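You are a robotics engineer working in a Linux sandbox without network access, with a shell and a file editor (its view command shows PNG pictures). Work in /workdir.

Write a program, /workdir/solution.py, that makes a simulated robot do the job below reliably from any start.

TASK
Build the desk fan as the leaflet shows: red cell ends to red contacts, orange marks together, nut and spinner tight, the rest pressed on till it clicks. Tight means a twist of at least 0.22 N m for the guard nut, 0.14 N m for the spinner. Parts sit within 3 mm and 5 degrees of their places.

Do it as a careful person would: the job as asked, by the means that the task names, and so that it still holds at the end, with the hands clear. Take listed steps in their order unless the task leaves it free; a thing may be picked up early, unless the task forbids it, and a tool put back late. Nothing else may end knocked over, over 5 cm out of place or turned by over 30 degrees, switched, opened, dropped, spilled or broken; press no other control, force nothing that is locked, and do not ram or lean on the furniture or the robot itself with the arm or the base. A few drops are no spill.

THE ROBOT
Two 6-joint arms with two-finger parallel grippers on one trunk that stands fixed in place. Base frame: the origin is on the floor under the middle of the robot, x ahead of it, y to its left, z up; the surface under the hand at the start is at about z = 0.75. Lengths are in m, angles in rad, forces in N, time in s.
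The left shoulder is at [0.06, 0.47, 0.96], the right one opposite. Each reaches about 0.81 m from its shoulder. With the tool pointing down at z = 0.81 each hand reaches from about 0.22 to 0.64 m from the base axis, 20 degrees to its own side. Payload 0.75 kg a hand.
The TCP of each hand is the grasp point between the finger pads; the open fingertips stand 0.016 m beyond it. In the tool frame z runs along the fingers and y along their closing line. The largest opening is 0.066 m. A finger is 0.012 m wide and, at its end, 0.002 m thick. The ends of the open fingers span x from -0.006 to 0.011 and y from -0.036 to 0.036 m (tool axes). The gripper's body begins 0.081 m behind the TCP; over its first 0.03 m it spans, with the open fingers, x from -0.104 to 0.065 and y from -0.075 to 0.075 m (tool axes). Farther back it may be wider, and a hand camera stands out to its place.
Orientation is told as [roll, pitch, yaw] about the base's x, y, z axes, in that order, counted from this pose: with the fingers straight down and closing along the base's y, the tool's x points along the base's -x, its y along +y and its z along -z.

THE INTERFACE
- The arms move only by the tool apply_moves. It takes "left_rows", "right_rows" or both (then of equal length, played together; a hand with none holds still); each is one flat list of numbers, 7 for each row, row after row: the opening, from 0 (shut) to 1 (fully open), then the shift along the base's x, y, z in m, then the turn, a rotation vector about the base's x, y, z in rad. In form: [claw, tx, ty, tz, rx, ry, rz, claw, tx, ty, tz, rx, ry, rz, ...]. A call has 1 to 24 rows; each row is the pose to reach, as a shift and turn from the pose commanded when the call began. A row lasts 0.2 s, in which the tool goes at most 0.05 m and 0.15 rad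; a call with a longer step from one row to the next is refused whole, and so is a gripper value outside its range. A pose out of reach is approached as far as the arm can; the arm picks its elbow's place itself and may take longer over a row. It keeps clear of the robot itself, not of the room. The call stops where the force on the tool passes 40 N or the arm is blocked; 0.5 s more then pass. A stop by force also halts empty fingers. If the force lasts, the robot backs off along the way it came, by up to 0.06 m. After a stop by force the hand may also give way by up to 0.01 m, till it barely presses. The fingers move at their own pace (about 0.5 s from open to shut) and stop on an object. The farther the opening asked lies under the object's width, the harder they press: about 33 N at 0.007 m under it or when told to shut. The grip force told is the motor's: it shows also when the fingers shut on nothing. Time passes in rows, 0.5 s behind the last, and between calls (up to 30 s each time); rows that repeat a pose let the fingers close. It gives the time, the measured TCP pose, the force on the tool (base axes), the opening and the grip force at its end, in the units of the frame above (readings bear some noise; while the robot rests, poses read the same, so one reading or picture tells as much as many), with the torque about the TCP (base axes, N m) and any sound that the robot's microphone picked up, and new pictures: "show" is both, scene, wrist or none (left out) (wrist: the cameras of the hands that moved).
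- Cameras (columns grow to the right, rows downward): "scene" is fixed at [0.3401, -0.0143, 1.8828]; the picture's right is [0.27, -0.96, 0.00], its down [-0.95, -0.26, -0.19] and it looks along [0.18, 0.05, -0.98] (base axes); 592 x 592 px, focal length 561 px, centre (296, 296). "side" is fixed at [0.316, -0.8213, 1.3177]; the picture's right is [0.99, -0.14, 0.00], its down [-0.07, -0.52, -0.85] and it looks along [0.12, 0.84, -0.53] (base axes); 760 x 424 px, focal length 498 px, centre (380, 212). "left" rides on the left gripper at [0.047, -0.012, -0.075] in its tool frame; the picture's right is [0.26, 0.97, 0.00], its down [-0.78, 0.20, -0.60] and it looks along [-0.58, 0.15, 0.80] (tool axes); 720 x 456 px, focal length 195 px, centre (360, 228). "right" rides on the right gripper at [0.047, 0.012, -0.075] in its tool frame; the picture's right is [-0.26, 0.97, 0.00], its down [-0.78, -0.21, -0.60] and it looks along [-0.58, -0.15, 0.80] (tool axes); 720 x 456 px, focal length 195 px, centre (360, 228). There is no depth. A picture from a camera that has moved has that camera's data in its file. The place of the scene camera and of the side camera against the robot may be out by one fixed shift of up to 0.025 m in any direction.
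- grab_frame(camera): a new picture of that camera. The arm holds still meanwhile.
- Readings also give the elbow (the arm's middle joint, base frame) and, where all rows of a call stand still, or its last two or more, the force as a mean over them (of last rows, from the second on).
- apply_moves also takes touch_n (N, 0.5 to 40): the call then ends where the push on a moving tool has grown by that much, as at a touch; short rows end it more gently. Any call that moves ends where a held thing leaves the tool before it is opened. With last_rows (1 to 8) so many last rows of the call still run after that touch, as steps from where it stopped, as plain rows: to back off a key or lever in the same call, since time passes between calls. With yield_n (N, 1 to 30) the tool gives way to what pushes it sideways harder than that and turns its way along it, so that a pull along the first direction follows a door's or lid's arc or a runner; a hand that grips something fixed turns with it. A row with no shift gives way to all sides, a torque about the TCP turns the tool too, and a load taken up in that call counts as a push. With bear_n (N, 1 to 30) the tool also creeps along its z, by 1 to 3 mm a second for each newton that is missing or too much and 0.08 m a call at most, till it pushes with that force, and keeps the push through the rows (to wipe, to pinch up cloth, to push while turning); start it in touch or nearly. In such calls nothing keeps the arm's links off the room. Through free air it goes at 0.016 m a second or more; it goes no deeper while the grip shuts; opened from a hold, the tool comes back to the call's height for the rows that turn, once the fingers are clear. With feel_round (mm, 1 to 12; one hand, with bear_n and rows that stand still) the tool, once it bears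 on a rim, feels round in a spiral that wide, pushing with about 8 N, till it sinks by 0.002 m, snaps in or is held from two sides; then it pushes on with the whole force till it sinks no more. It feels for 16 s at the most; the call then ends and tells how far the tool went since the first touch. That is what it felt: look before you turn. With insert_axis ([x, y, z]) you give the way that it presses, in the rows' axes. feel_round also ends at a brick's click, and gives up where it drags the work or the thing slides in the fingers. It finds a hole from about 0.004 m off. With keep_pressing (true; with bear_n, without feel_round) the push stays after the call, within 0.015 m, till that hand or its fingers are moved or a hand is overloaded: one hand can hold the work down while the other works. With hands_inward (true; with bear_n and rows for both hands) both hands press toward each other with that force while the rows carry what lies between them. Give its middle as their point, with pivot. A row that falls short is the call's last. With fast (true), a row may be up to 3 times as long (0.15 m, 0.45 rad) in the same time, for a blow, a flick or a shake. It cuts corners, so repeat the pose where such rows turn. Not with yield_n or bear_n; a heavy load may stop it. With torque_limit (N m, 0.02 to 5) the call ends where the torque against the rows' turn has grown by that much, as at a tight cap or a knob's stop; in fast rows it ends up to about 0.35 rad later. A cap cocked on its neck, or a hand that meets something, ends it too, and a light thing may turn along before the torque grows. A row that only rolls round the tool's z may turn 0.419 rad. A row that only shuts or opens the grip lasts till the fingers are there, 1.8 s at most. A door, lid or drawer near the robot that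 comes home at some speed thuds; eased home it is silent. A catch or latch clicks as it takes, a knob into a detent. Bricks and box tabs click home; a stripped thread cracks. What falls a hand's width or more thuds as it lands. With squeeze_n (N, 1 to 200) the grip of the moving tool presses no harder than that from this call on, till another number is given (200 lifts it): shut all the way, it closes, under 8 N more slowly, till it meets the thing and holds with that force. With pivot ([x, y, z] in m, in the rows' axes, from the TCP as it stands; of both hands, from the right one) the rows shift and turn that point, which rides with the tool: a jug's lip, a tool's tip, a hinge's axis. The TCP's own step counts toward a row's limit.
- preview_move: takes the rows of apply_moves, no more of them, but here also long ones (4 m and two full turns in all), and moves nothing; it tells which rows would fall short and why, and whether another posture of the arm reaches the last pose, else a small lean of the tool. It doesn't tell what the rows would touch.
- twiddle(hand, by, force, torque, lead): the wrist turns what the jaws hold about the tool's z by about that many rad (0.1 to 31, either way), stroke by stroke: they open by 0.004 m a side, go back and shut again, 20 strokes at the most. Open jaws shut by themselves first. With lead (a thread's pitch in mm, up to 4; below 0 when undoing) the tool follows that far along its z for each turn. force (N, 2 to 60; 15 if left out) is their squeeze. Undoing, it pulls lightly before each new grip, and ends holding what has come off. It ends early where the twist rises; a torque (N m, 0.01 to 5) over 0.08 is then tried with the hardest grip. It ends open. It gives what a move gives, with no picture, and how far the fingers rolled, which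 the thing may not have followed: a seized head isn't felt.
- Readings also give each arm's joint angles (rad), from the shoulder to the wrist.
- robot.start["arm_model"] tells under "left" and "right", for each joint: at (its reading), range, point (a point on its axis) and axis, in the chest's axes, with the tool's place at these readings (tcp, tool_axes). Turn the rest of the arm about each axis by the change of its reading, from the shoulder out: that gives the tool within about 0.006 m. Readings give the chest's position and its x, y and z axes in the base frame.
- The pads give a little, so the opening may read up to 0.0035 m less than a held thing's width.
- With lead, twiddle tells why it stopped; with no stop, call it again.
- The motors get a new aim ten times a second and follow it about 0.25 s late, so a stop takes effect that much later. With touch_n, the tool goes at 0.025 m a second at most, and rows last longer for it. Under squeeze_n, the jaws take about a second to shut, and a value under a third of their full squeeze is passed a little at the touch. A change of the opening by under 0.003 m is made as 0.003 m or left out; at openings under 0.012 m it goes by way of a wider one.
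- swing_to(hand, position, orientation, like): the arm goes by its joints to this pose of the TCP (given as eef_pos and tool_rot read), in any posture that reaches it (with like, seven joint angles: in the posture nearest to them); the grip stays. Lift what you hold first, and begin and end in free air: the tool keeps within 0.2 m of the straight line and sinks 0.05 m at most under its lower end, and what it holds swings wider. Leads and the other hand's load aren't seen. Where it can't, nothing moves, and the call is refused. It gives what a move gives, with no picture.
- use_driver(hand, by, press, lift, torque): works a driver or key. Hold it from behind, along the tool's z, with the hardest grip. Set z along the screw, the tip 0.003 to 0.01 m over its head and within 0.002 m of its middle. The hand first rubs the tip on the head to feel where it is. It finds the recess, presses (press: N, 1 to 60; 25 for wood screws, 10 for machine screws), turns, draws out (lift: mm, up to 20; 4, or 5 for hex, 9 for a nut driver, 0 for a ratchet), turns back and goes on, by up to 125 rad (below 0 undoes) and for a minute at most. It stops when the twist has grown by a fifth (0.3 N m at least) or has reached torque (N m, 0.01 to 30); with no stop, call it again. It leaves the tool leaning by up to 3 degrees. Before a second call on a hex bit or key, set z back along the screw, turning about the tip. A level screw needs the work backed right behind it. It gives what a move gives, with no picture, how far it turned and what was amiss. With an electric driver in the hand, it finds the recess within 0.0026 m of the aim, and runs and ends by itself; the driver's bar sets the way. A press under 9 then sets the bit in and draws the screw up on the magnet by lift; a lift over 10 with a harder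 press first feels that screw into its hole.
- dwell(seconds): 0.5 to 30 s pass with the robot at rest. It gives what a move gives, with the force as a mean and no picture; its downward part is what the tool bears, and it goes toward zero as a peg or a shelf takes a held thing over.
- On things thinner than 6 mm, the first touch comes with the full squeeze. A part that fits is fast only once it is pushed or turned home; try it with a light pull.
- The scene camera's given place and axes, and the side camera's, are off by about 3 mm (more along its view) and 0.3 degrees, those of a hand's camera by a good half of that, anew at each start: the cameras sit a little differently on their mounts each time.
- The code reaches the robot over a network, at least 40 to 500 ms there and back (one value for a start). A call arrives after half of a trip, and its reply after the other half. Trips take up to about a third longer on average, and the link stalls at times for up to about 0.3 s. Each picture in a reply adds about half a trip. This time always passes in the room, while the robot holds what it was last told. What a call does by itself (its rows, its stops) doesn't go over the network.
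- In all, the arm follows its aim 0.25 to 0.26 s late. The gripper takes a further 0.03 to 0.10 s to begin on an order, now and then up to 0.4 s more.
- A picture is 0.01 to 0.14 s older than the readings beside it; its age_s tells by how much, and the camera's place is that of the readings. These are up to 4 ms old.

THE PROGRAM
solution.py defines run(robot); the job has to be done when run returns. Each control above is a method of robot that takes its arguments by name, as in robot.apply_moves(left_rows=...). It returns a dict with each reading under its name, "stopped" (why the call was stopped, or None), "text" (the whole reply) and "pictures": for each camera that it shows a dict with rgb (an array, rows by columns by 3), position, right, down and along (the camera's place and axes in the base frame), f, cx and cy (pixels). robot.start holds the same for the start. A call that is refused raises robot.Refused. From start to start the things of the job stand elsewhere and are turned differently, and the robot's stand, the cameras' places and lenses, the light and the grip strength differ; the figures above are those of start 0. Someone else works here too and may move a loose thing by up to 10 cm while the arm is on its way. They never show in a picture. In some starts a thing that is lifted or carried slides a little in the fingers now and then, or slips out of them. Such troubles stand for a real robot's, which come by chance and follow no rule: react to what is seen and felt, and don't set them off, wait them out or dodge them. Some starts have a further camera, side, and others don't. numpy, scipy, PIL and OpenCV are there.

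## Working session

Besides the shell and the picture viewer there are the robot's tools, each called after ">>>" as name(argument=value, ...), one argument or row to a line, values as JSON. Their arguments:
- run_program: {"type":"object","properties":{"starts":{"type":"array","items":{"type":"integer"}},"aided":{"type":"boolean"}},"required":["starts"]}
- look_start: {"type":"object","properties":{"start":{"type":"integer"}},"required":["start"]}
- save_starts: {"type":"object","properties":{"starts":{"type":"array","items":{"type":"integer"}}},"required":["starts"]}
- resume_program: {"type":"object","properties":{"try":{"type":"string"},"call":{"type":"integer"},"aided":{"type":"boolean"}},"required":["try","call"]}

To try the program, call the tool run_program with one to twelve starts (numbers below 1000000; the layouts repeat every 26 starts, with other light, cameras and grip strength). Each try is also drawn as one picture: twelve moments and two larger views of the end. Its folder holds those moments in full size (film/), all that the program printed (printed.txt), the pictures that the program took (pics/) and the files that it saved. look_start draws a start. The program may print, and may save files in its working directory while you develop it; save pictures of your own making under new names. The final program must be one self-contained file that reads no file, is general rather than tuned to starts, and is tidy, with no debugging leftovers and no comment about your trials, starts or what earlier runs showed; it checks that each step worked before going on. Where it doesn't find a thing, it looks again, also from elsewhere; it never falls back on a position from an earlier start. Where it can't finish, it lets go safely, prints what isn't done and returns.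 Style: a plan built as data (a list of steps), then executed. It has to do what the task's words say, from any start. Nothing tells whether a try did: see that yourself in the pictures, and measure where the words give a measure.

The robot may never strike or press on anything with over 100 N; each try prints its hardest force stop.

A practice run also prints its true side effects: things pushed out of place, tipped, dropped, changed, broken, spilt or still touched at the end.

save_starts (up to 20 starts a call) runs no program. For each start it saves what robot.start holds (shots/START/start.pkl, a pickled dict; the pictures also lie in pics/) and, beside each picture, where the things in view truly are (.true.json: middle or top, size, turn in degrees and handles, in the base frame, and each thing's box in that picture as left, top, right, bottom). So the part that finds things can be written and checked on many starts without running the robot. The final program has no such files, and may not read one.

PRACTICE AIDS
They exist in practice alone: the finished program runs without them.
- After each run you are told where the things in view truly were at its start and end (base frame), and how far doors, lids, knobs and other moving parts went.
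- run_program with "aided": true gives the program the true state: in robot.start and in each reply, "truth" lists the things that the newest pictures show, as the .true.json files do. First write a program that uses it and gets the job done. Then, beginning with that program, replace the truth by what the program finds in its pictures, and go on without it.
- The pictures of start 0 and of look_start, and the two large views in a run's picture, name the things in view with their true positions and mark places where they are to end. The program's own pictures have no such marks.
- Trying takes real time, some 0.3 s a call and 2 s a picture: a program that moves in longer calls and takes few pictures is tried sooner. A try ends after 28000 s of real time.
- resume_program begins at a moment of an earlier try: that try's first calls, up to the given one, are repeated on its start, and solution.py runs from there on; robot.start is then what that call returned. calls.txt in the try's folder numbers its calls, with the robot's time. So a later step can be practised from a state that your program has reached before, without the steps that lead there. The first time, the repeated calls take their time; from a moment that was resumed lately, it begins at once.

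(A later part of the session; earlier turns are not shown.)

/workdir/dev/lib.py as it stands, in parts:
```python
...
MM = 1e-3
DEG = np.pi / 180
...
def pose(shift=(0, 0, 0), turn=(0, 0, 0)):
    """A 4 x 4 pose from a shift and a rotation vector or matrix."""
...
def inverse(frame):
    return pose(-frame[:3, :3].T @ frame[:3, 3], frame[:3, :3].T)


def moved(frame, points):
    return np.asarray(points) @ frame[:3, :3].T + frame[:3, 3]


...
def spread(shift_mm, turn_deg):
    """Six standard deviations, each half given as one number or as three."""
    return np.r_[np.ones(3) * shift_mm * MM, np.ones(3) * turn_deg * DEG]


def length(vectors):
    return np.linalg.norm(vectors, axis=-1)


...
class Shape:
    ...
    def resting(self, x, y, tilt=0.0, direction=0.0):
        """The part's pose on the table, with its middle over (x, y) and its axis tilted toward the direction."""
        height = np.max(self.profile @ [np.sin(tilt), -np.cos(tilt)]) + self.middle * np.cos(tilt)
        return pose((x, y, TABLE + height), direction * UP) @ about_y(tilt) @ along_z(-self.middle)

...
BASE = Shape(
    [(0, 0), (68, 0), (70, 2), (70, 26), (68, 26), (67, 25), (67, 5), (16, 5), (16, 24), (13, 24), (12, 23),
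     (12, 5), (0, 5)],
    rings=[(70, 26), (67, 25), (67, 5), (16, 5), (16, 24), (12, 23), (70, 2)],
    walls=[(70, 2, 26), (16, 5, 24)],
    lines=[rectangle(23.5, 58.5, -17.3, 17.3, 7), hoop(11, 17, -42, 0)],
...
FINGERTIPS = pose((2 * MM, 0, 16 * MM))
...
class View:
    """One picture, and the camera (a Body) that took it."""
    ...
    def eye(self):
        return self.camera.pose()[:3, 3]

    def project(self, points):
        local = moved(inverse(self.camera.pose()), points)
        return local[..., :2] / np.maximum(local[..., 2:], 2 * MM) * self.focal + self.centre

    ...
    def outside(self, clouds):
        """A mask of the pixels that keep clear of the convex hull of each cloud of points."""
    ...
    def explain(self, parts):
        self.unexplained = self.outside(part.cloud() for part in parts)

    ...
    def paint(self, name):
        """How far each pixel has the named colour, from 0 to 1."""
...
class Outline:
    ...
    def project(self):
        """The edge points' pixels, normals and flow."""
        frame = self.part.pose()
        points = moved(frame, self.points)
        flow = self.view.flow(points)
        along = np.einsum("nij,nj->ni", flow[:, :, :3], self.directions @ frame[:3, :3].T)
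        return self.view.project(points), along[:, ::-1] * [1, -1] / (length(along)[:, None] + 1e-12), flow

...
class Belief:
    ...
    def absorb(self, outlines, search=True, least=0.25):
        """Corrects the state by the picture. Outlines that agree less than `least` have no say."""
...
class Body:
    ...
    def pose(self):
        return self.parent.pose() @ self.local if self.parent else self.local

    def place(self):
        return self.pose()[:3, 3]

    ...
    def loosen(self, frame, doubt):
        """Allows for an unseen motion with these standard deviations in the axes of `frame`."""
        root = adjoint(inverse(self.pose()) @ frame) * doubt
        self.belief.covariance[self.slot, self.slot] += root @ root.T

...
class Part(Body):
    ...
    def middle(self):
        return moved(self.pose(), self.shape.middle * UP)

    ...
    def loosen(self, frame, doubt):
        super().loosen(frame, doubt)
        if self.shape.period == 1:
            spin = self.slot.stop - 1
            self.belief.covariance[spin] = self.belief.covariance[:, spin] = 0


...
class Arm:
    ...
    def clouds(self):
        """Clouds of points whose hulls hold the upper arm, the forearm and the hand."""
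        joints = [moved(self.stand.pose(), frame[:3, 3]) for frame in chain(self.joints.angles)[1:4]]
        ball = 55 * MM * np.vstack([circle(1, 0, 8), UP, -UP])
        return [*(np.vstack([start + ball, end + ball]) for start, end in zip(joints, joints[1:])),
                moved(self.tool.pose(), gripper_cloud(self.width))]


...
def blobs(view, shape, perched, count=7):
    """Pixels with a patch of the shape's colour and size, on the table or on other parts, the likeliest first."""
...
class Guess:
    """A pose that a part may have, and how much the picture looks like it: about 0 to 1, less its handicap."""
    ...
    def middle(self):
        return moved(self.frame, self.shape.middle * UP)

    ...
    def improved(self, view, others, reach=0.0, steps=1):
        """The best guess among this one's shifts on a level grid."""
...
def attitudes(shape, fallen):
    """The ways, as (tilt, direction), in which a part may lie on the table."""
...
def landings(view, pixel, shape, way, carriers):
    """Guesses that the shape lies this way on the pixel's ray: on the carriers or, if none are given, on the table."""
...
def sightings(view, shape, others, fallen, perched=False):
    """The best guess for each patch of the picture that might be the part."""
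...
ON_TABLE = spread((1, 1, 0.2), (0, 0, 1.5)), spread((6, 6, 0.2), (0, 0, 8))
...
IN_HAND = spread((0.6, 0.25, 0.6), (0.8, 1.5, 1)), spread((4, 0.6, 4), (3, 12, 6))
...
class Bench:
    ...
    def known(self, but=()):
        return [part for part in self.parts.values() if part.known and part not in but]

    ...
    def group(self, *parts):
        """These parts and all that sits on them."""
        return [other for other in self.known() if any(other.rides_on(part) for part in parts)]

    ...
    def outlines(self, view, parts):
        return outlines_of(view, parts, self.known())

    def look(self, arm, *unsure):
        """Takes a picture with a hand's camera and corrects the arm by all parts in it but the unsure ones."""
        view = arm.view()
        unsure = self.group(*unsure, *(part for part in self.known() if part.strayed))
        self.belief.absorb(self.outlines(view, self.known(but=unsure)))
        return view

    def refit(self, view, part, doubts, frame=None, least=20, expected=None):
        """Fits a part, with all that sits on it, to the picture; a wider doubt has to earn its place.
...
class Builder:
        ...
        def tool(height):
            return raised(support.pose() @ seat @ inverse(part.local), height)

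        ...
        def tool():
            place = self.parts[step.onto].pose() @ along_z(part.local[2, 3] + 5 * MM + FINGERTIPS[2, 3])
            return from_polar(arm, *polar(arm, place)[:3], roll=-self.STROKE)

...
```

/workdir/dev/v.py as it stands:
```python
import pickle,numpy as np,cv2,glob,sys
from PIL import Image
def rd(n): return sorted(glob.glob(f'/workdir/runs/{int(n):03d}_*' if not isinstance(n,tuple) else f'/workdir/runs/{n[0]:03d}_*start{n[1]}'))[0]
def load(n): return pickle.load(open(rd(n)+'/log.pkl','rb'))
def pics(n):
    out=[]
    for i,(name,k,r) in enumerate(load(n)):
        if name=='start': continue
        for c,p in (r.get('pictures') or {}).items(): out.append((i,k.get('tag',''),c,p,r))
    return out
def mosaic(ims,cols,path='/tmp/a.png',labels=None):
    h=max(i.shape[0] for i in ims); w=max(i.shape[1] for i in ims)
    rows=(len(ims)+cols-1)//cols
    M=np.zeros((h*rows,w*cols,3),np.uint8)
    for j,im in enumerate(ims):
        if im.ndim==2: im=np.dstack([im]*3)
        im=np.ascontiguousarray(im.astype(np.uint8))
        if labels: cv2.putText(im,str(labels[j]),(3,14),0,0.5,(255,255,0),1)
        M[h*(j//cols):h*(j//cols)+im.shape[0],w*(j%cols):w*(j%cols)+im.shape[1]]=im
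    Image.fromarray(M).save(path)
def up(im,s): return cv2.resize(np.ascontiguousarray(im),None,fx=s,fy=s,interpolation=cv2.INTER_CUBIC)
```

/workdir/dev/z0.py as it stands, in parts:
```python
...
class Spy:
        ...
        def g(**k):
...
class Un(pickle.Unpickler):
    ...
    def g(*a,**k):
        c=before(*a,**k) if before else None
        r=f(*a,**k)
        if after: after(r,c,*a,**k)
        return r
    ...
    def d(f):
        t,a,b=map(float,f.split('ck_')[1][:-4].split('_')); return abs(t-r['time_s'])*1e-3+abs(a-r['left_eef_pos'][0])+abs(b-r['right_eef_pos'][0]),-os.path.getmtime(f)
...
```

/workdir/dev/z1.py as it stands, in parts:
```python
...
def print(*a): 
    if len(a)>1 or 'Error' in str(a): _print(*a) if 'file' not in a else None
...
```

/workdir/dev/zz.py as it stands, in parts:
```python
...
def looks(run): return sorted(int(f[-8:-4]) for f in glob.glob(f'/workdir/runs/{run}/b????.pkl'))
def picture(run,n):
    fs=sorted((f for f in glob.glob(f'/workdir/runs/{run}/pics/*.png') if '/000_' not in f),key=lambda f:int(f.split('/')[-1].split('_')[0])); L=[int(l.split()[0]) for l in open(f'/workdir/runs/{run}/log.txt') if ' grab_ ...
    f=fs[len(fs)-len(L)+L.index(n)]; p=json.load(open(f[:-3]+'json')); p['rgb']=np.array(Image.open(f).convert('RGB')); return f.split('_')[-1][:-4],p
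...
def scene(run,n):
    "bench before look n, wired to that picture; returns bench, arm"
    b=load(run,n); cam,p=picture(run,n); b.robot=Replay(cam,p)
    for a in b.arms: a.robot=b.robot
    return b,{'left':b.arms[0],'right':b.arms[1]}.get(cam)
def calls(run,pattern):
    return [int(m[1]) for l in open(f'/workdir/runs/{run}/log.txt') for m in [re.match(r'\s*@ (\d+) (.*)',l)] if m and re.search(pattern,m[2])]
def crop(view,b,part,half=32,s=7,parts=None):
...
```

View /tmp/a.png

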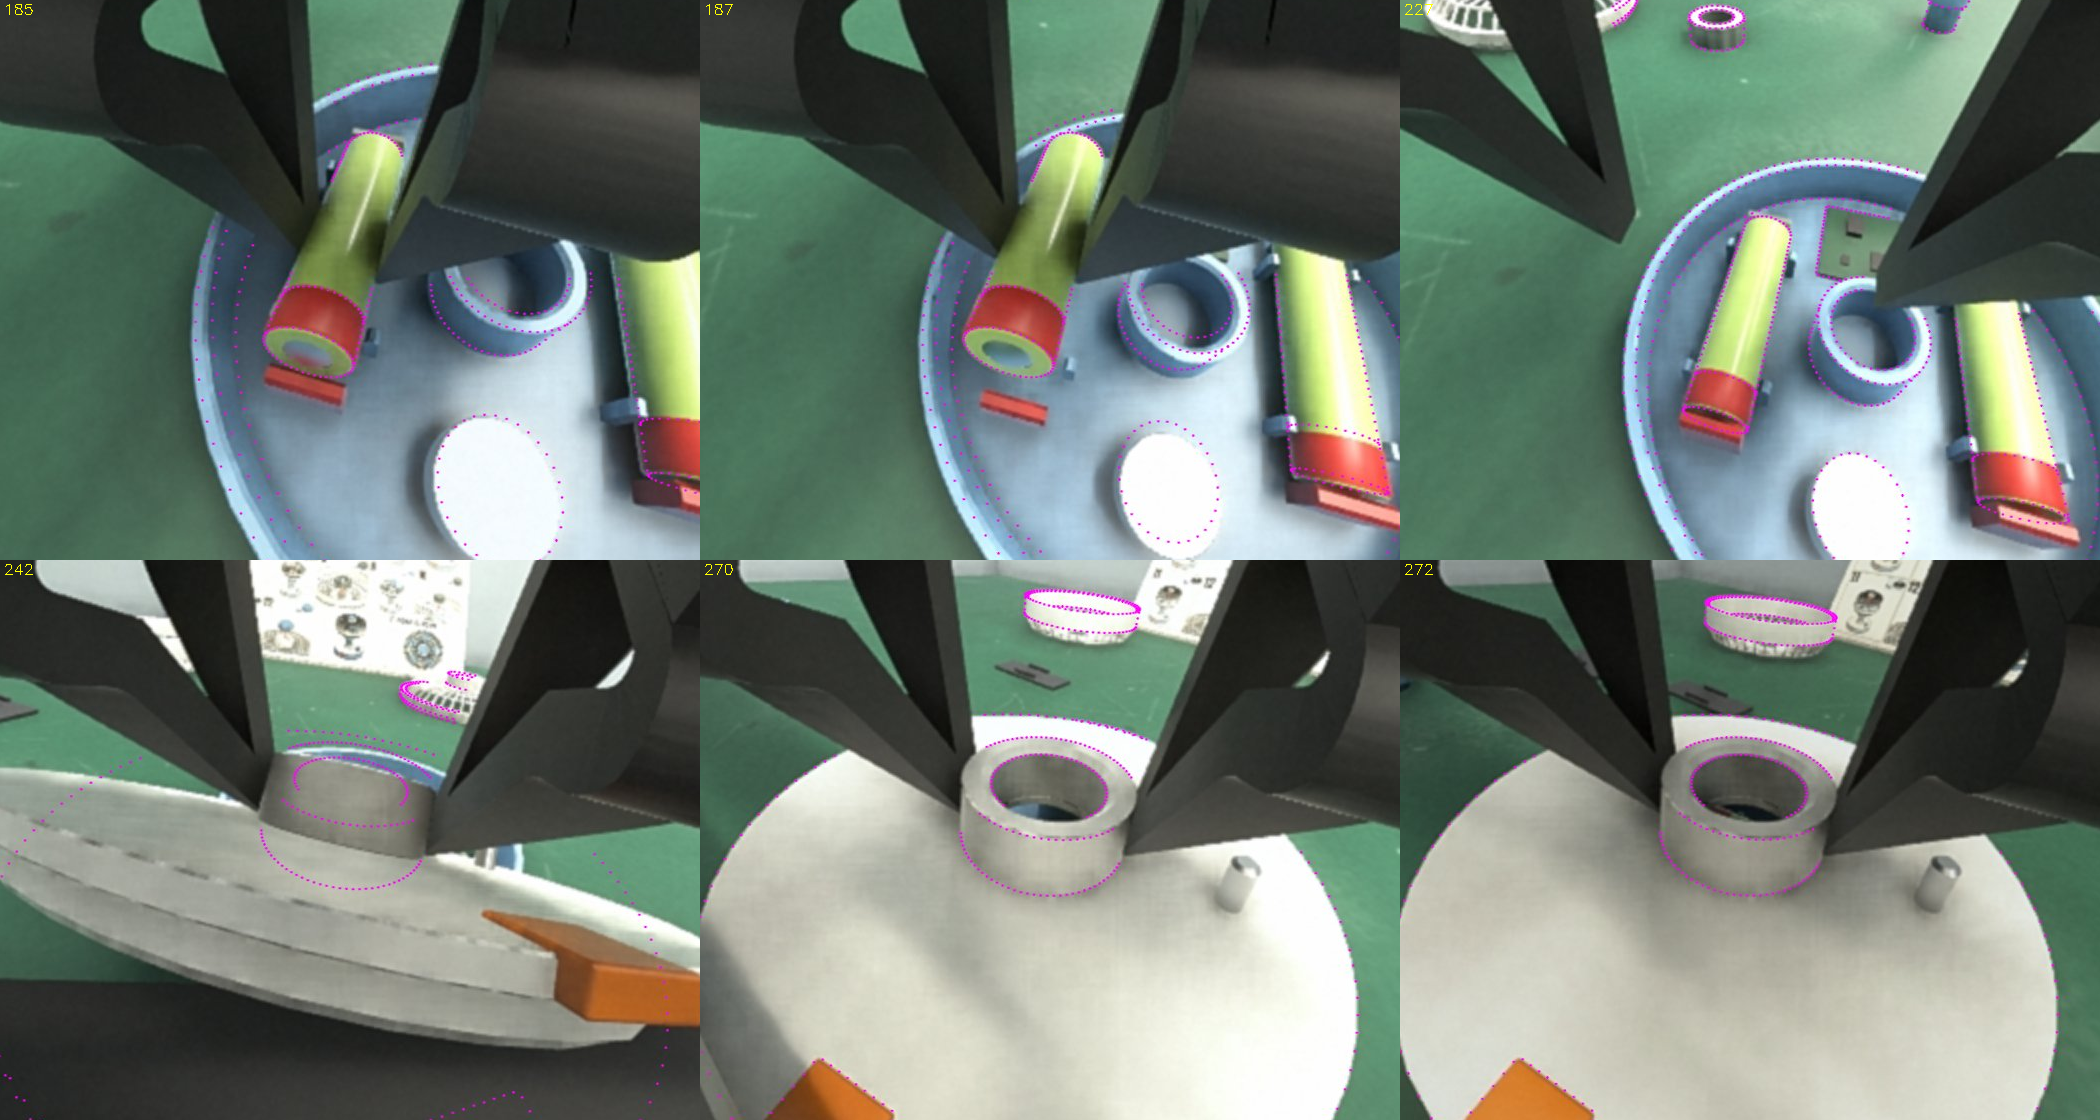

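```bash
cd /workdir/dev && python - <<'E'
from zz import *
ims=[]
for n in (255,258):
    b,arm=scene('053_start194',n)
    v=View(picture('053_start194',n)[1],arm.camera if arm else b.camera)
    if not arm: ims.append(crop(v,b,b.parts['base'],50,4,parts=[]))
for n in (176,178):
    if n in looks('053_start194'): ims.append(cv2.imread(f'/workdir/runs/053_start194/v{n:04d}.jpg')[350:750,470:1070,::-1])
print([n for n in looks('053_start194') if 160<n<190])
cv2.imwrite('/tmp/a.png',np.hstack(ims)[...,::-1])
E
cd ..; dev/R 053_start194 174 187; dev/S 053_start187 | grep "second cell"
```

```text
[162, 164, 169, 177, 179, 185, 187]
174 swing_to -> p=[430.5,298.5,771.2] F=[-1.9,0.4,4] Mz=0.04 w=32.0 g=0.1 
175 l=(1,[0,0,0,0,0,0,0]) squeeze_n=200 -> p=[431.3,297.8,771.1] F=[3.5,-1.8,5.7] Mz=-0.06 w=16.8 g=33.0 
176 l=(3,[0,5.9,-2.5,42,-0.4,-1.7,-0.1]) -> p=[431,298.8,801.9] F=[-0.3,-0.2,-9] Mz=0.05 w=16.8 g=32.5 
 # tool moved [-0.3 0.5 -0.4 0.2 -0.1 0.1]
 # refit cell2 0.8 129 [1. -0.5 0.5 0. 0. 0.1] vs truth 
 # look 177 base:82 cell2:80 pod:67 deep:61
178 l=(17,[0,-92,-308.8,5.4,5.3,2.7,-39.4]) -> p=[344.8,-8.8,813] F=[-9.2,17.1,1.8] Mz=0.0 w=16.8 g=33.1 
 # tool moved [-0.7 0.6 -0.5 0. -0.3 0. ]
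 # refit cell2 0.78 129 [0.1 -0. -0.1 -0.1 -0. -0. ] vs truth 
 # refit base 0.8 428 [-0.3 0.3 -0. -0. 0. 0.1] vs truth 
 # look 179 base:84 cell1:70 cell2:78 nut:74 spinner:71
180 swing_to -> p=[341.9,-17.6,808.7] F=[-9.4,14.6,2] Mz=-0.01 w=16.8 g=32.8 
181 swing_to -> p=[344.5,-13.1,799] F=[1.8,-3.2,3.3] Mz=0.01 w=16.8 g=32.9 
182 swing_to -> p=[345.2,-9,790] F=[1.2,-3.6,4.2] Mz=0.05 w=16.8 g=32.3 
 # settled [-0.2 0.1 -0.2 0.1 -0. -0. ]
183 swing_to -> p=[345.9,-9.1,777.3] F=[-3,5.6,8.7] Mz=0.04 w=16.8 g=32.7 
184 swing_to -> p=[346.2,-9.3,776.9] F=[-1.4,4.2,15.5] Mz=0.05 w=16.8 g=32.9 
 # tool moved [0.2 0.4 -0.4 0.1 -0.2 -0.1]
 @ 185 refit cell2 0.83 121 [0.1 -0. -0.3 12.1 2.2 0.6] vs truth 
 # look 185 base:34 cell1:53 cell2:83 nut:76 spinner:67
186 l=(2,[0,2.9,-7.1,53.6,-2,-1.1,0.2]) -> p=[346.1,-9.3,797.5] F=[1.4,-3.2,-7.8] Mz=0.0 w=16.8 g=32.5 
 # tool moved [-0.2 0.9 -0.2 0.1 -0.3 0.1]
 # refit base 0.79 409 [-0.3 1.5 -0. 0.1 0.1 0.9] vs truth 
 @ 187 refit base 0.37 398 [1.3 1.4 13.9 -3.6 -6.8 0.3] vs truth 
 @ 187 TROUBLE the second cell does not go on
 # look 187 base:39 cell1:51 cell2:87 nut:77 spinner:63
131 == second cell t=247|132 take cell2 r 3.0 24/1/0/17 > 53/0/0/-31|153 refit cell2 0.76 109 [0.2 0.3 0.6 -11.3 -0.1 0.5] vs truth |155 refit base 0.43 400 [3. -1.8 13.4 4.7 -3.9 -2.7] vs truth |155 TROUBLE the second cell does not go on|168 adopt cell2 0.86 [419.3 -124.1 759.] tilt 90 []|168 overview missing ['cell2'] -> []|171 adopt cell2 1.08 [419.4 -124.1 759.] tilt 90 []|171 take cell2 r 5.9 50/0/0/4 > 53/0/0/-31|189 laid [0.9 -0.2 1.]|196 inspect cell2 [0.3 -0.5 0.5] err ['snap']
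```

View /tmp/a.png

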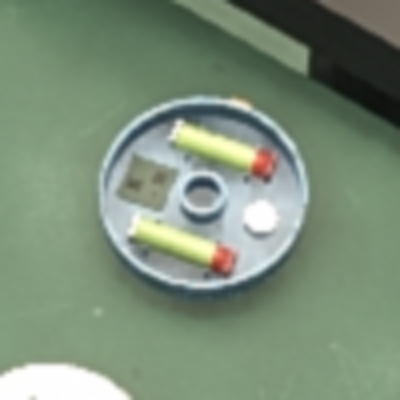

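```bash
cd /workdir/dev && cat > t36.py <<'E'
from zz import *
R={}
for run in sorted(d.split('/')[-1] for r in sys.argv[1:] for d in glob.glob(f'/workdir/runs/{r}_*')):
    L=looks(run); marks=calls(run,'^== ')
    if len(marks)<4: marks.append(9999)
    for k,name in ((1,'first cell'),(2,'second cell')):
        out=[]; y0=(-38,38)[k-1]
        for n in L:
            if not marks[k]<n<marks[k+1]: continue
            try: b,arm=scene(run,n)
            except Exception as e: continue
            P,B=b.parts[name],b.parts['base']
            if arm is None or length(P.place()[:2]-B.place()[:2])>0.045 or not P.known or P.place()[2]>0.78: continue
            rel=lambda:inverse(B.pose())@P.pose()
            if arm.load is P:
                r0=rel(); v=b.look(arm,B,P); b.refit(v,P,IN_HAND,arm.tool.pose()@FINGERTIPS); r=rel()
                out.append('in x %+.1f>%+.1f y %+.1f z %.1f pitch %+.1f yaw %+.1f camx %+.0f'%(r0[0,3]*1e3,r[0,3]*1e3,r[1,3]*1e3-y0,r[2,3]*1e3-14,np.arcsin(r[2,2])/DEG,np.arcsin(r[1,2])/DEG,moved(inverse(B.pose()),v.eye())[0]*1e3))
            elif P.parent is B and not any('rest' in o for o in out):
                v=b.look(arm,B); B.loosen(B.pose(),ON_TABLE[0]); P.loosen(P.pose(),spread(2,2)); b.belief.absorb(b.outlines(v,b.group(B))); r=rel()
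                out.append('rest x %+.1f y %+.1f'%(r[0,3]*1e3,r[1,3]*1e3-y0))
        print(run[:3],run[9:],k,' | '.join(out))
E
python t36.py 051 053
```

```text
051 165 1 in x -0.1>-0.6 y +0.3 z 0.1 pitch +0.4 yaw +0.5 camx +44
051 165 2 in x -0.3>+0.3 y +0.4 z 0.1 pitch +0.6 yaw +0.2 camx -42
051 170 1 in x +0.1>+0.7 y +0.4 z 0.4 pitch -0.2 yaw -0.3 camx -44
051 170 2 in x +0.4>+0.7 y +0.5 z 6.8 pitch +7.0 yaw -0.9 camx -55
051 175 1 in x -1.0>-0.3 y -0.2 z 0.1 pitch -0.8 yaw +0.3 camx +91
051 175 2 in x -0.8>-0.7 y -0.7 z 0.2 pitch +0.2 yaw +0.1 camx +60
051 176 1 in x +0.9>+0.4 y +0.2 z 0.4 pitch +0.4 yaw -0.0 camx -46
051 176 2 in x +0.1>+0.9 y -0.8 z 5.4 pitch +0.4 yaw +0.0 camx +55
051 177 1 in x -0.2>-0.5 y -0.2 z -0.9 pitch -0.4 yaw +0.3 camx +46
051 177 2 in x -0.5>-0.3 y -0.2 z 0.9 pitch -0.6 yaw +0.2 camx +45
051 178 1 in x +0.1>+0.1 y -0.0 z 0.4 pitch -1.2 yaw +0.1 camx -42
051 178 2 in x -0.9>-0.4 y +0.1 z 1.2 pitch -0.5 yaw +0.1 camx +57
051 179 1 in x -0.4>-0.4 y +0.1 z -0.1 pitch +0.7 yaw +0.2 camx +44
051 179 2 in x +0.9>+0.8 y +1.5 z 3.8 pitch -1.1 yaw +0.1 camx -43
051 180 1 in x -0.7>-0.6 y +0.1 z 0.3 pitch +1.0 yaw +0.2 camx +43
051 180 2 in x -0.4>-0.6 y +0.5 z -0.3 pitch +0.4 yaw +0.1 camx +42
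051 181 1 in x +0.4>+0.4 y -0.2 z 0.0 pitch +0.1 yaw -0.1 camx -45
051 181 2 in x +0.7>-0.2 y +0.1 z 0.4 pitch -0.4 yaw -0.2 camx -76
051 182 1 in x -0.4>-0.6 y -0.2 z 1.0 pitch +0.8 yaw +0.3 camx +44
051 182 2 in x -0.9>-1.0 y +0.1 z 0.2 pitch +0.1 yaw -0.0 camx +57
051 183 1 in x -0.3>-0.3 y -0.1 z 0.2 pitch +0.6 yaw +0.2 camx +45
051 183 2 in x +0.3>+0.1 y +1.0 z 0.0 pitch -0.3 yaw +0.3 camx -45
051 184 1 in x +0.5>+0.5 y -0.2 z 0.3 pitch +0.3 yaw +0.1 camx -45
051 184 2 in x +0.4>+0.3 y -0.8 z -0.4 pitch +0.7 yaw -0.4 camx +42
053 185 1 in x -0.1>-0.5 y +0.4 z 3.3 pitch -1.2 yaw +0.2 camx +56
053 185 2 in x +0.3>+0.6 y -0.1 z 0.5 pitch -0.5 yaw +0.2 camx -43
053 186 1 in x -0.3>-0.6 y -0.1 z -0.9 pitch -0.2 yaw +0.4 camx +45
053 186 2 in x -0.8>-0.9 y +0.1 z -0.2 pitch +0.2 yaw +0.1 camx +57
053 187 1 in x +0.7>+0.6 y +0.4 z -0.2 pitch +0.5 yaw -0.1 camx -48
053 187 2 in x -0.5>+0.1 y +0.9 z 5.0 pitch +11.1 yaw +0.5 camx +45 | in x -1.2>-0.3 y +0.8 z -0.1 pitch +1.0 yaw +0.4 camx +45
053 188 1 in x -0.7>-0.8 y -0.0 z -0.0 pitch +0.9 yaw +0.4 camx +44
053 188 2 in x +0.3>+0.1 y +0.9 z 0.5 pitch -0.2 yaw +0.3 camx -46 | in x +0.8>+0.4 y +0.5 z -1.7 pitch -0.9 yaw +0.3 camx -46
053 189 1 in x +0.7>-0.3 y +0.2 z 0.4 pitch -1.5 yaw +0.5 camx -55
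053 189 2 in x +0.5>+0.4 y +0.0 z -0.1 pitch -0.3 yaw +0.2 camx -44
053 190 1 in x +0.2>-0.2 y -0.8 z 4.5 pitch -0.4 yaw +0.2 camx -43
053 190 2 in x +0.5>+0.8 y -0.1 z -0.1 pitch +0.4 yaw -0.1 camx -54
053 191 1 in x -0.4>+0.6 y +0.3 z 0.3 pitch +0.1 yaw -0.1 camx -45
053 191 2 in x +0.3>+0.8 y +0.3 z 0.9 pitch -0.9 yaw +0.0 camx +32
053 192 1 in x -0.7>+1.8 y +0.3 z 3.4 pitch -1.8 yaw +0.3 camx +50
053 192 2 in x -1.1>-0.7 y +0.6 z 0.1 pitch -2.4 yaw -0.1 camx +47 | in x -0.8>-0.8 y +0.9 z -4.0 pitch -3.7 yaw -0.5 camx +48
053 193 1 in x -0.6>-0.0 y +0.2 z 4.5 pitch +0.4 yaw +0.0 camx +43
053 193 2 in x -0.8>-0.4 y +1.2 z 3.9 pitch +1.2 yaw +0.2 camx +45
053 194 1 in x -1.0>-0.6 y +0.4 z -0.5 pitch +0.7 yaw +0.5 camx +45
053 194 2 in x +0.4>+0.7 y +1.0 z 5.6 pitch -9.0 yaw +0.4 camx -48 | in x +0.8>-0.2 y +0.7 z 0.0 pitch -0.1 yaw +0.2 camx -59
053 195 1 in x +0.5>+0.7 y +0.1 z 1.6 pitch -0.7 yaw +0.2 camx -44
053 195 2 in x +0.2>+0.5 y +0.7 z 0.2 pitch -0.4 yaw +0.2 camx -59
053 196 1 in x +0.3>+0.1 y +0.5 z 0.3 pitch +0.1 yaw -0.2 camx -46
053 196 2 in x +0.6>+0.4 y +0.6 z 0.0 pitch -0.4 yaw +0.5 camx -57
```

```bash
cd /workdir && dev/S 053_start189 | tr '|' '\n' | sed -n '/== hub/,$p' | cut -c1-100; echo; dev/S 053_start188 | tr '|' '\n' | sed -n '/== motor/,/== deep/p' | cut -c1-100; grep -h "stopped" runs/053_start{188,190,191}/log.txt | grep -v "torque grew" | cut -c1-230; dev/R 053_start194 60 80 | cut -c1-150
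```

```text
580 == hub cap t=824
581 take cap l 4.6 28/6/-5/-40 > 55/8/0/2
598 TROUBLE the hub cap slipped in the left hand
601 overview missing ['cap'] -> ['cap']
602 overview missing ['cap'] -> ['cap']
620 tamp
624 TROUBLE the hub cap is not on its place
626 overview missing ['cap'] -> ['cap']
627 overview missing ['cap'] -> ['cap']
645 tamp
649 TROUBLE the hub cap is not on its place
651 overview missing ['cap'] -> ['cap']
652 overview missing ['cap'] -> ['cap']
670 tamp
674 inspect cap [0.5 1. 0.6] err ['snap']
686 inspect cap [0.1 0.5 0.1] err ['snap']

281 == motor pod t=499
282 take pod r 0.0 47/0/0/-9 > 51/0/0/-8
291 TROUBLE the motor pod slipped in the right hand
304 adopt pod 0.86 [325.1 -317.4 750.] tilt 0 []
304 overview missing ['pod'] -> []
307 adopt pod 0.94 [325.3 -317.3 750.] tilt 0 []
307 take pod r 0.0 31/0/0/-7 > 51/0/0/-8
326 laid [0.9 0.4 0.5]
333 inspect pod [0.2 -1. 0.2] err ['snap']
334 == deep guard t=593
164 t=312.1  l=(6,[0.0,-2.5,5.1,-12.9,1.2,0.6,0.0]) -> p=[319.2, -56.7, 770.8] F=[-6.4, 14.5, 0.5] Mz=0.03 w=16.9 g=33.0 {'stopped': 'stopped in row 5 (left hand): the force on the tool passed its limit at 40 N c=m'} [4.2s]
291 t=515.0  r=(3,[0.0,4.7,1.8,45.9,0.7,-1.3,-0.2]) -> p=[455.8, -203.5, 817.5] F=[5.9, 5.2, -0.3] Mz=0.02 w=22.6 g=33.5 {'stopped': 'stopped in row 3 (right hand): the held thing left the tool; the commanded pose is now the measu
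296 t=524.7 swing_to  -> p=[331.4, -312.0, 811.8] F=[5.2, 3.9, -4.7] Mz=0.02 w=22.6 g=32.9 {'stopped': 'stopped (right hand): the force on the tool passed its limit at 51 N c=m', 'stopped (right hand)': 'the force on the tool pass
297 t=526.0 swing_to  -> p=[334.0, -310.7, 811.6] F=[-0.3, -0.4, 4.8] Mz=0.17 w=22.6 g=32.9 {'stopped': 'stopped (right hand): the force on the tool passed its limit at 46 N c=m', 'stopped (right hand)': 'the force on the tool pas
595 t=901.0  r=(6,[0.0,-0.4,-0.8,-4.6,-0.4,0.2,-0.0]) -> p=[299.4, -28.4, 961.2] F=[3.6, 6.6, 3.4] Mz=0.02 w=42.8 g=32.9 {'stopped': 'stopped in row 6 (right hand): the force on the tool passed its limit at 40 N c=m'} [4.6s]
605 t=1110.7  r=(6,[33.0,-0.6,-1.1,-4.4,-0.5,0.3,0.0]) -> p=[309.7, -33.4, 968.1] F=[0.8, 2.3, 2.6] Mz=-0.02 w=32.9 g=0.0 {'stopped': 'stopped in row 6 (right hand): the force on the tool passed its limit at 40 N c=m'} [3.1s]
60 l=(1,[0,0,0,0,0,0,0]) squeeze_n=200 -> p=[440.6,18.1,773.3] F=[-11.6,13.2,5.4] Mz=0.02 w=4.1 g=33.0 
61 l=(3,[0,3.9,-5.3,55.5,-1.6,-1.8,-0.3]) -> p=[439.4,19,799.7] F=[0.7,-1.7,-10.4] Mz=0.03 w=3.6 g=32.9 
 # tool moved [-0.1 0.8 -0.5 0.1 -0.3 0.1]
 @ 62 refit base 0.78 338 [-1.1 2.7 -7.1 1.5 6.1 2.7] vs truth 
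 # look 62 base:78 nut:88 spinner:67
63 l=(14,[0,-207.7,-77,-31.5,-1.6,-3.4,15.5]) -> p=[236.4,-61.9,794.9] F=[0.8,-2.5,3] Mz=0.06 w=3.6 g=33.0 
 # tool moved [0.3 0.3 -0.4 0.1 -0.2 -0.1]
 # refit base 0.83 338 [-0.2 0. -0.4 -0. 0.3 0.2] vs truth 
 # look 64 base:83 column:55 dome:59
65 swing_to -> p=[233.9,-70.3,795.8] F=[-3.6,15.2,1.8] Mz=-0.01 w=3.6 g=33.2 
66 swing_to -> p=[236.5,-66.5,786.7] F=[1,-3.5,2.8] Mz=0.07 w=3.6 g=33.3 
67 swing_to -> p=[237.7,-62.4,778.1] F=[-0.1,0.5,2.3] Mz=0.09 w=3.6 g=33.2 
 # settled [-0.7 0.4 -1.4 0.1 0.1 -0. ]
 @ 67 REFUSED swing_to it found no way there; nothing moved
68 l=(3,[0,0,0,0,0,0,0]) -> p=[237.9,-61.9,776.6] F=[1.3,-3.4,0.8] Mz=0.09 w=3.6 g=33.1 
69 l=(4,[0,-0.7,-5.9,58.8,-1.7,-0.4,-0.1]) -> p=[237.3,-60.9,813.6] F=[1,-1.5,-11] Mz=-0.06 w=3.6 g=33.0 
70 l=(6,[0,-22.7,-10.5,-12.2,1.3,0.1,-9.7]) -> p=[215.4,-74,820.3] F=[-3,15.4,1.2] Mz=0.0 w=3.6 g=32.8 
71 l=(4,[0,-0.1,5.8,-52.6,1.2,0.1,0.5]) -> p=[215.6,-72.1,773.8] F=[0.8,-3.4,3.8] Mz=0.06 w=3.6 g=33.1 
72 l=(3,[0,-0.2,-2.9,9.3,-1,-0.4,0.3]) -> p=[215.4,-72,773.7] F=[-0.6,6.5,-2.5] Mz=0.0 w=3.6 g=32.8 
73 l=(1,[17,0,0,0,0,0,0]) -> p=[216.1,-72.5,774] F=[2.7,-9,-1.8] Mz=0.08 w=16.7 g=0.0 
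74 l=(4,[17,-0.5,-3.1,53.4,-1.1,-0.3,0.1]) -> p=[215.8,-72.9,815.5] F=[0.3,-0.9,-8.5] Mz=-0.02 w=16.7 g=0.0 
75 l=(1,[66,0,0,0,0,0,0]) -> p=[220.6,-73,820.1] F=[0.4,3.4,-5.6] Mz=-0.1 w=65.6 g=0.0 
76 l=(24,[66,-101.4,165.9,186.1,4.5,5.2,3.5]) -> p=[115.9,82.3,1017.5] F=[1,-13.1,3.5] Mz=-0.03 w=65.6 g=0.1 
77 l=(8,[66,-49.8,145.1,-6.5,5.1,2.9,2.4]) -> p=[65.6,228.7,1018.5] F=[-0.4,-8.8,1.7] Mz=-0.02 w=65.6 g=0.1 
 @ 78 overview missing ['base'] -> ['base']
 # look 78 cell1:63 cell2:67 lid:85 wheel:80 column:52 pod:63 deep:88 nut:75 prop:86 spinner:77 dome:85 cap:94
 @ 79 overview missing ['base'] -> ['base']
 # look 79 cell1:63 cell2:67 lid:84 wheel:81 column:51 pod:63 deep:88 nut:75 prop:86 spinner:77 dome:85 cap:94
80 r=(15,[66,207.5,160.7,12.4,-0.1,-0.1,-26]) -> p=[270.2,-60.1,1029.2] F=[-8.2,-13.1,-5.5] Mz=-0.04 w=65.6 g=0.1 
```

```bash
cd /workdir && dev/R 053_start188 288 302 | cut -c1-170; n=$(grep -E "TROUBLE" runs/053_start195/log.txt | head -1 | awk '{print $2}'); dev/R 053_start195 $((n-1)) $((n+8)) | cut -c1-170; dev/R 051_start175 234 241 | cut -c1-170; grep -h "slipped" runs/04[0-9]*/log.txt | cut -c1-60 | awk '{print $5,$6}' | sort | uniq -c;  dev/M 053_start194 f78 >/dev/null; cp /tmp/a.png /tmp/b.png; dev/M 053_start189 624 649 674
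```

```text
288 swing_to -> p=[459,-201.6,812.9] F=[2.1,0.8,4.4] Mz=0.05 w=66.0 g=0.1 
 # settled [-0.1 0.4 -0.3 -0. 0. 0.1]
289 swing_to -> p=[458.4,-201.7,788.7] F=[1.8,0.6,3.9] Mz=0.06 w=66.0 g=0.0 
290 r=(1,[0,0,0,0,0,0,0]) squeeze_n=200 -> p=[457.1,-202.7,786.6] F=[0.9,0.4,6.3] Mz=0.01 w=52.8 g=33.0 
291 r=(3,[0,4.7,1.8,45.9,0.7,-1.3,-0.2]) -> p=[455.8,-203.5,817.5] F=[5.9,5.2,-0.3] Mz=0.02 w=22.6 g=33.5 {'stopped': 'stopped in row 3 (right hand): the held thing left 
 @ 291 TROUBLE the motor pod slipped in the right hand
292 r=(3,[0,0,0,0,0,0,0]) -> p=[455.7,-203.6,817.3] F=[5.4,3.9,-0.5] Mz=-0.02 w=22.6 g=33.5 
293 r=(4,[0,5.5,2.8,60,1.2,-1.9,-0.3]) -> p=[458.3,-202.7,863.7] F=[1.2,1,-9.2] Mz=-0.06 w=22.6 g=33.1 
294 r=(13,[0,-137.8,-118.7,-40.9,-0.7,1.6,-2.6]) -> p=[323.5,-317.8,843.4] F=[-2.6,-1,2.2] Mz=-0.03 w=22.6 g=33.3 
295 r=(4,[0,0.5,2.9,-38.2,0.4,-0.4,0.2]) -> p=[329.2,-313.9,817] F=[-8.2,-4.8,36.8] Mz=0.1 w=22.9 g=33.3 
296 swing_to -> p=[331.4,-312,811.8] F=[5.2,3.9,-4.7] Mz=0.02 w=22.6 g=32.9 {'stopped': 'stopped (right hand): the force on the tool passed its limit at 51 N c=m','stoppe
297 swing_to -> p=[334,-310.7,811.6] F=[-0.3,-0.4,4.8] Mz=0.17 w=22.6 g=32.9 {'stopped': 'stopped (right hand): the force on the tool passed its limit at 46 N c=m','stopp
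298 r=(3,[0,4.3,2.5,5.1,0.6,-0.9,0]) -> p=[334.4,-310.5,811.8] F=[-1.3,-0.9,-3.8] Mz=-0.07 w=22.6 g=33.4 
299 r=(1,[66,0,0,0,0,0,0]) -> p=[336,-309.8,812.8] F=[2,1.7,-5.2] Mz=0.07 w=65.5 g=0.0 
300 r=(6,[66,4.2,-0.2,72.1,0.5,-1.4,-0.9]) -> p=[341.3,-310.4,880.8] F=[1.2,1,-7.7] Mz=-0.05 w=65.5 g=0.1 
301 r=(1,[66,0,0,0,0,0,0]) -> p=[341.4,-310.2,881.3] F=[1.3,0,-7.7] Mz=-0.06 w=65.5 g=0.0 
302 r=(24,[66,-275.2,85.2,137,-3.6,4,47.1]) -> p=[71,-220.3,1026.2] F=[0.2,6.7,0.6] Mz=-0.04 w=65.5 g=0.1 
 # tool moved [0.4 -0.1 0.3 -0.1 -0.1 -0. ]
 # refit pod 0.62 201 [0.6 -0.3 0.8 -0.5 -1.1 -0. ] vs truth 
 # look 265 pod:62 prop:74 spinner:68 dome:87
266 r=(24,[0,-176.4,397.5,69.5,-2,2.2,59.6]) -> p=[446.5,-433.3,899.7] F=[4.2,-0.1,1.9] Mz=-0.03 w=0.0 g=22.6 {'stopped': 'stopped in row 4 (right hand): the held thing l
 @ 266 TROUBLE the motor pod slipped in the right hand
267 r=(3,[0,0,0,0,0,0,0]) -> p=[446.4,-433.4,899.6] F=[4.4,0.7,1.2] Mz=-0.01 w=0.0 g=22.5 
268 r=(24,[0,-281.2,220.2,122.6,-0.2,-0.9,64.2]) -> p=[169,-211.8,1023.6] F=[4.5,10,1.6] Mz=0.05 w=0.0 g=22.7 
269 r=(9,[0,-94.6,-13.5,-1.9,-0.2,0.4,20.4]) -> p=[72.8,-225.6,1023.1] F=[0.3,8.2,3.4] Mz=0.03 w=0.0 g=23.6 
 @ 270 adopt pod 0.87 [439. -428.3 750. ] tilt 0 []
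 @ 270 overview missing ['pod'] -> []
 # look 270 base:79 lid:87 wheel:75 column:52 pod:73 deep:84 nut:77 prop:87 spinner:85 dome:83 cap:92
271 r=(24,[66,356.5,-162.7,11.1,0.6,-0.4,-75.5]) -> p=[426.4,-388.9,1031.3] F=[-10.8,-1.9,-5.9] Mz=0.01 w=65.9 g=0.0 
272 r=(12,[66,16.4,-41,-171.7,0.3,0.4,-5]) -> p=[444.9,-429.9,864.3] F=[2.3,0.8,5.1] Mz=-0.03 w=65.9 g=0.1 
 # tool moved [-0. -0. -0.2 -0. -0. -0. ]
 @ 273 adopt pod 0.94 [439.2 -428.9 750. ] tilt 0 []
 @ 273 take pod r 0.0 38/0/0/-1 > 52/0/0/1
 # look 273 pod:74 nut:50 prop:74 spinner:66 dome:80
274 r=(5,[66,1.9,2.2,-18.9,0.4,0.1,1.1]) -> p=[446.3,-427.8,845.5] F=[4.1,1,3.4] Mz=0.06 w=65.9 g=0.0 
234 r=(1,[0,0,0,0,0,0,0]) squeeze_n=200 -> p=[611.3,-168.1,786.6] F=[2.8,1.7,5.8] Mz=-0.03 w=53.1 g=32.9 
235 r=(3,[0,4.7,2.4,53.2,1,-1.7,-0]) -> p=[610,-168.3,815.9] F=[-1.8,-1.9,-1.4] Mz=-0.04 w=23.1 g=32.6 {'stopped': 'stopped in row 3 (right hand): the held thing left the
 @ 235 TROUBLE the motor pod slipped in the right hand
236 r=(3,[0,0,0,0,0,0,0]) -> p=[609.7,-168.1,815.8] F=[3.2,1.2,-0.8] Mz=0.05 w=23.1 g=32.9 
237 r=(4,[0,4.9,3.4,69.8,1.5,-2.3,0.1]) -> p=[612.8,-166.8,866] F=[4.6,2.9,-9.4] Mz=0.06 w=23.1 g=33.2 
238 r=(15,[0,-174,21.1,-46.5,-1.4,1.3,-3.4]) -> p=[443.2,-143.5,849.2] F=[1.6,0.9,4.4] Mz=-0.13 w=23.1 g=32.3 
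239 r=(4,[0,3.9,2,-32.2,0.5,-1.4,-0.1]) -> p=[447.8,-142.2,816.9] F=[1.4,1.7,3.8] Mz=-0.14 w=23.1 g=33.3 
240 swing_to -> p=[457.8,-134.7,811.7] F=[-12.3,-10.5,34.1] Mz=-0.23 w=23.1 g=32.9 {'stopped': 'stopped (right hand): the force on the tool passed its limit at 40 N c=m',
241 swing_to -> p=[464.6,-129.4,811.6] F=[-14,-11.4,33.1] Mz=-0.29 w=23.1 g=33.0 
      1 base slipped
      3 column slipped
      3 domed guard
      2 first cell
      1 guard nut
      1 lid slipped
      2 motor pod
      2 propeller slipped
      2 second cell
      1 speed wheel
      1 spinner slipped
      1 the motor
```

View /tmp/a.png

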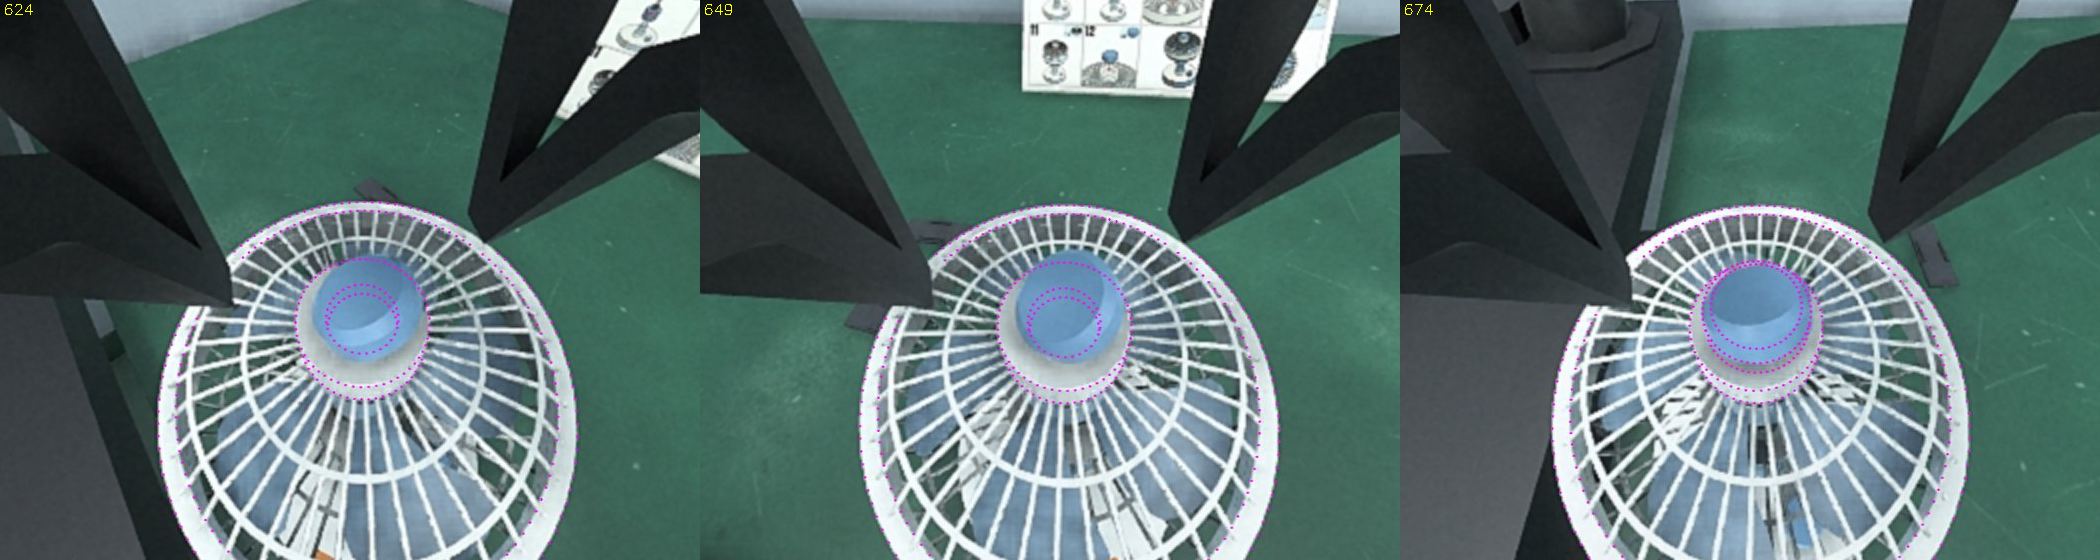

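View /tmp/b.png

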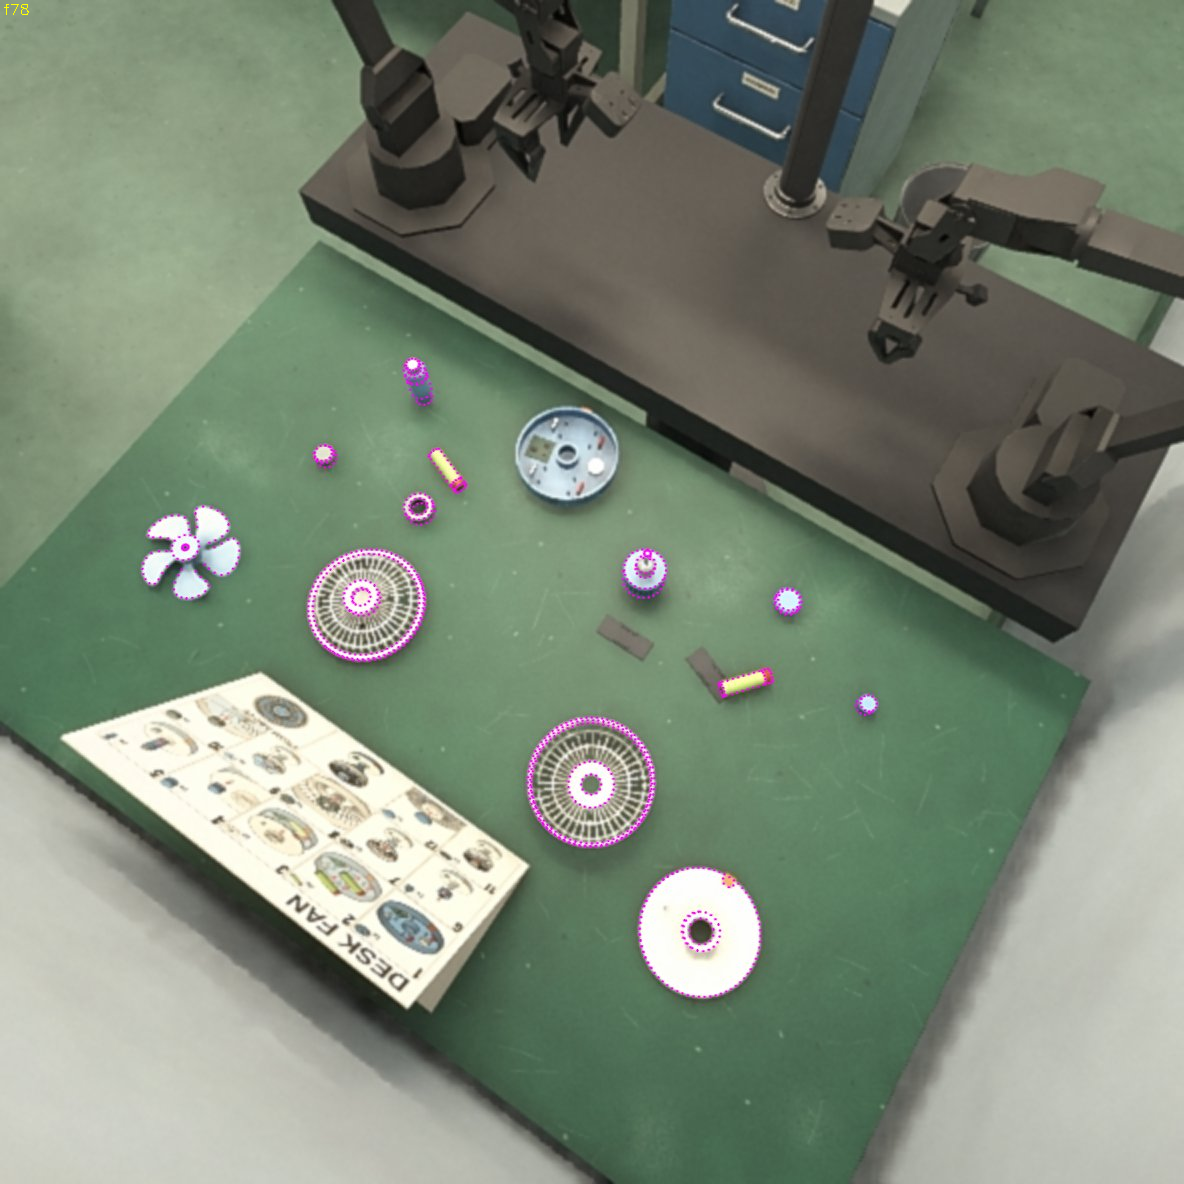

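```bash
cd /workdir/dev && python - <<'E'
from zz import *
b,arm=scene('053_start194',78)
view=View(picture('053_start194',78)[1],b.camera); view.open*=view.outside(c for a in b.arms for c in a.clouds()); view.explain(b.known())
px=blobs(view,BASE,False); print(px, view.project(np.array([.2876,-.072,.76])))
print([(round(g.score,2),g.middle()*1e3) for g in sightings(view,BASE,b.known(),True)])
ways=attitudes(BASE,True)
for p in px[:2]: print([round(g.improved(view,b.known(),24*MM,25).score,2) for w in ways[::10] for g in landings(view,p,BASE,w,[])])
print(max((round(Guess(BASE,BASE.resting(.2876,-.072,0,d*DEG)).improved(view,b.known(),4*MM,9).score,2),d) for d in range(0,360,3)))
c=view.project(np.array([.2876,-.072,.76])).astype(int); print(view.paint('blue')[c[1]-25:c[1]+26:5,c[0]-25:c[0]+26:5].round(1)); print(view.image[c[1]+10,c[0]])
E
```

```text
[[284.2 213.3]
 [201.9 474.7]] [283.2 228.3]
[]
[np.float32(0.18), np.float32(0.19), np.float32(0.18), np.float32(0.18), np.float32(0.17), np.float32(0.21)]
[np.float32(0.07), np.float32(0.06), np.float32(0.07), np.float32(0.06), np.float32(0.09), np.float32(0.09)]
(np.float32(0.74), 282)
[[0.  0.  0.  0.  0.  0.1 0.  0.  0.  0.  0. ]
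 [0.  0.  0.  0.8 0.9 1.  1.  1.  0.1 0.  0. ]
 [0.  0.  1.  0.4 0.4 0.4 0.6 0.5 0.8 0.6 0. ]
 [0.  0.8 0.  0.1 0.3 0.3 0.4 0.6 0.2 0.  0. ]
 [0.  0.  0.  0.  0.  0.9 0.  0.2 0.  0.  0. ]
 [0.  0.  0.  0.  0.1 0.  0.  0.  0.  0.  0. ]
 [0.  0.  0.  0.1 0.2 1.  0.1 0.  0.  0.  0. ]
 [0.  0.  0.  0.  0.1 0.1 0.1 0.  0.  0.  0. ]
 [0.  0.  0.  0.  0.  0.  0.  0.  0.  0.1 0. ]
 [0.  0.  0.  0.6 0.  0.  0.  0.7 0.1 0.  0. ]
 [0.  0.  0.  0.  0.  0.  0.  0.  0.  0.  0. ]]
[195.  214.1 222. ]
```

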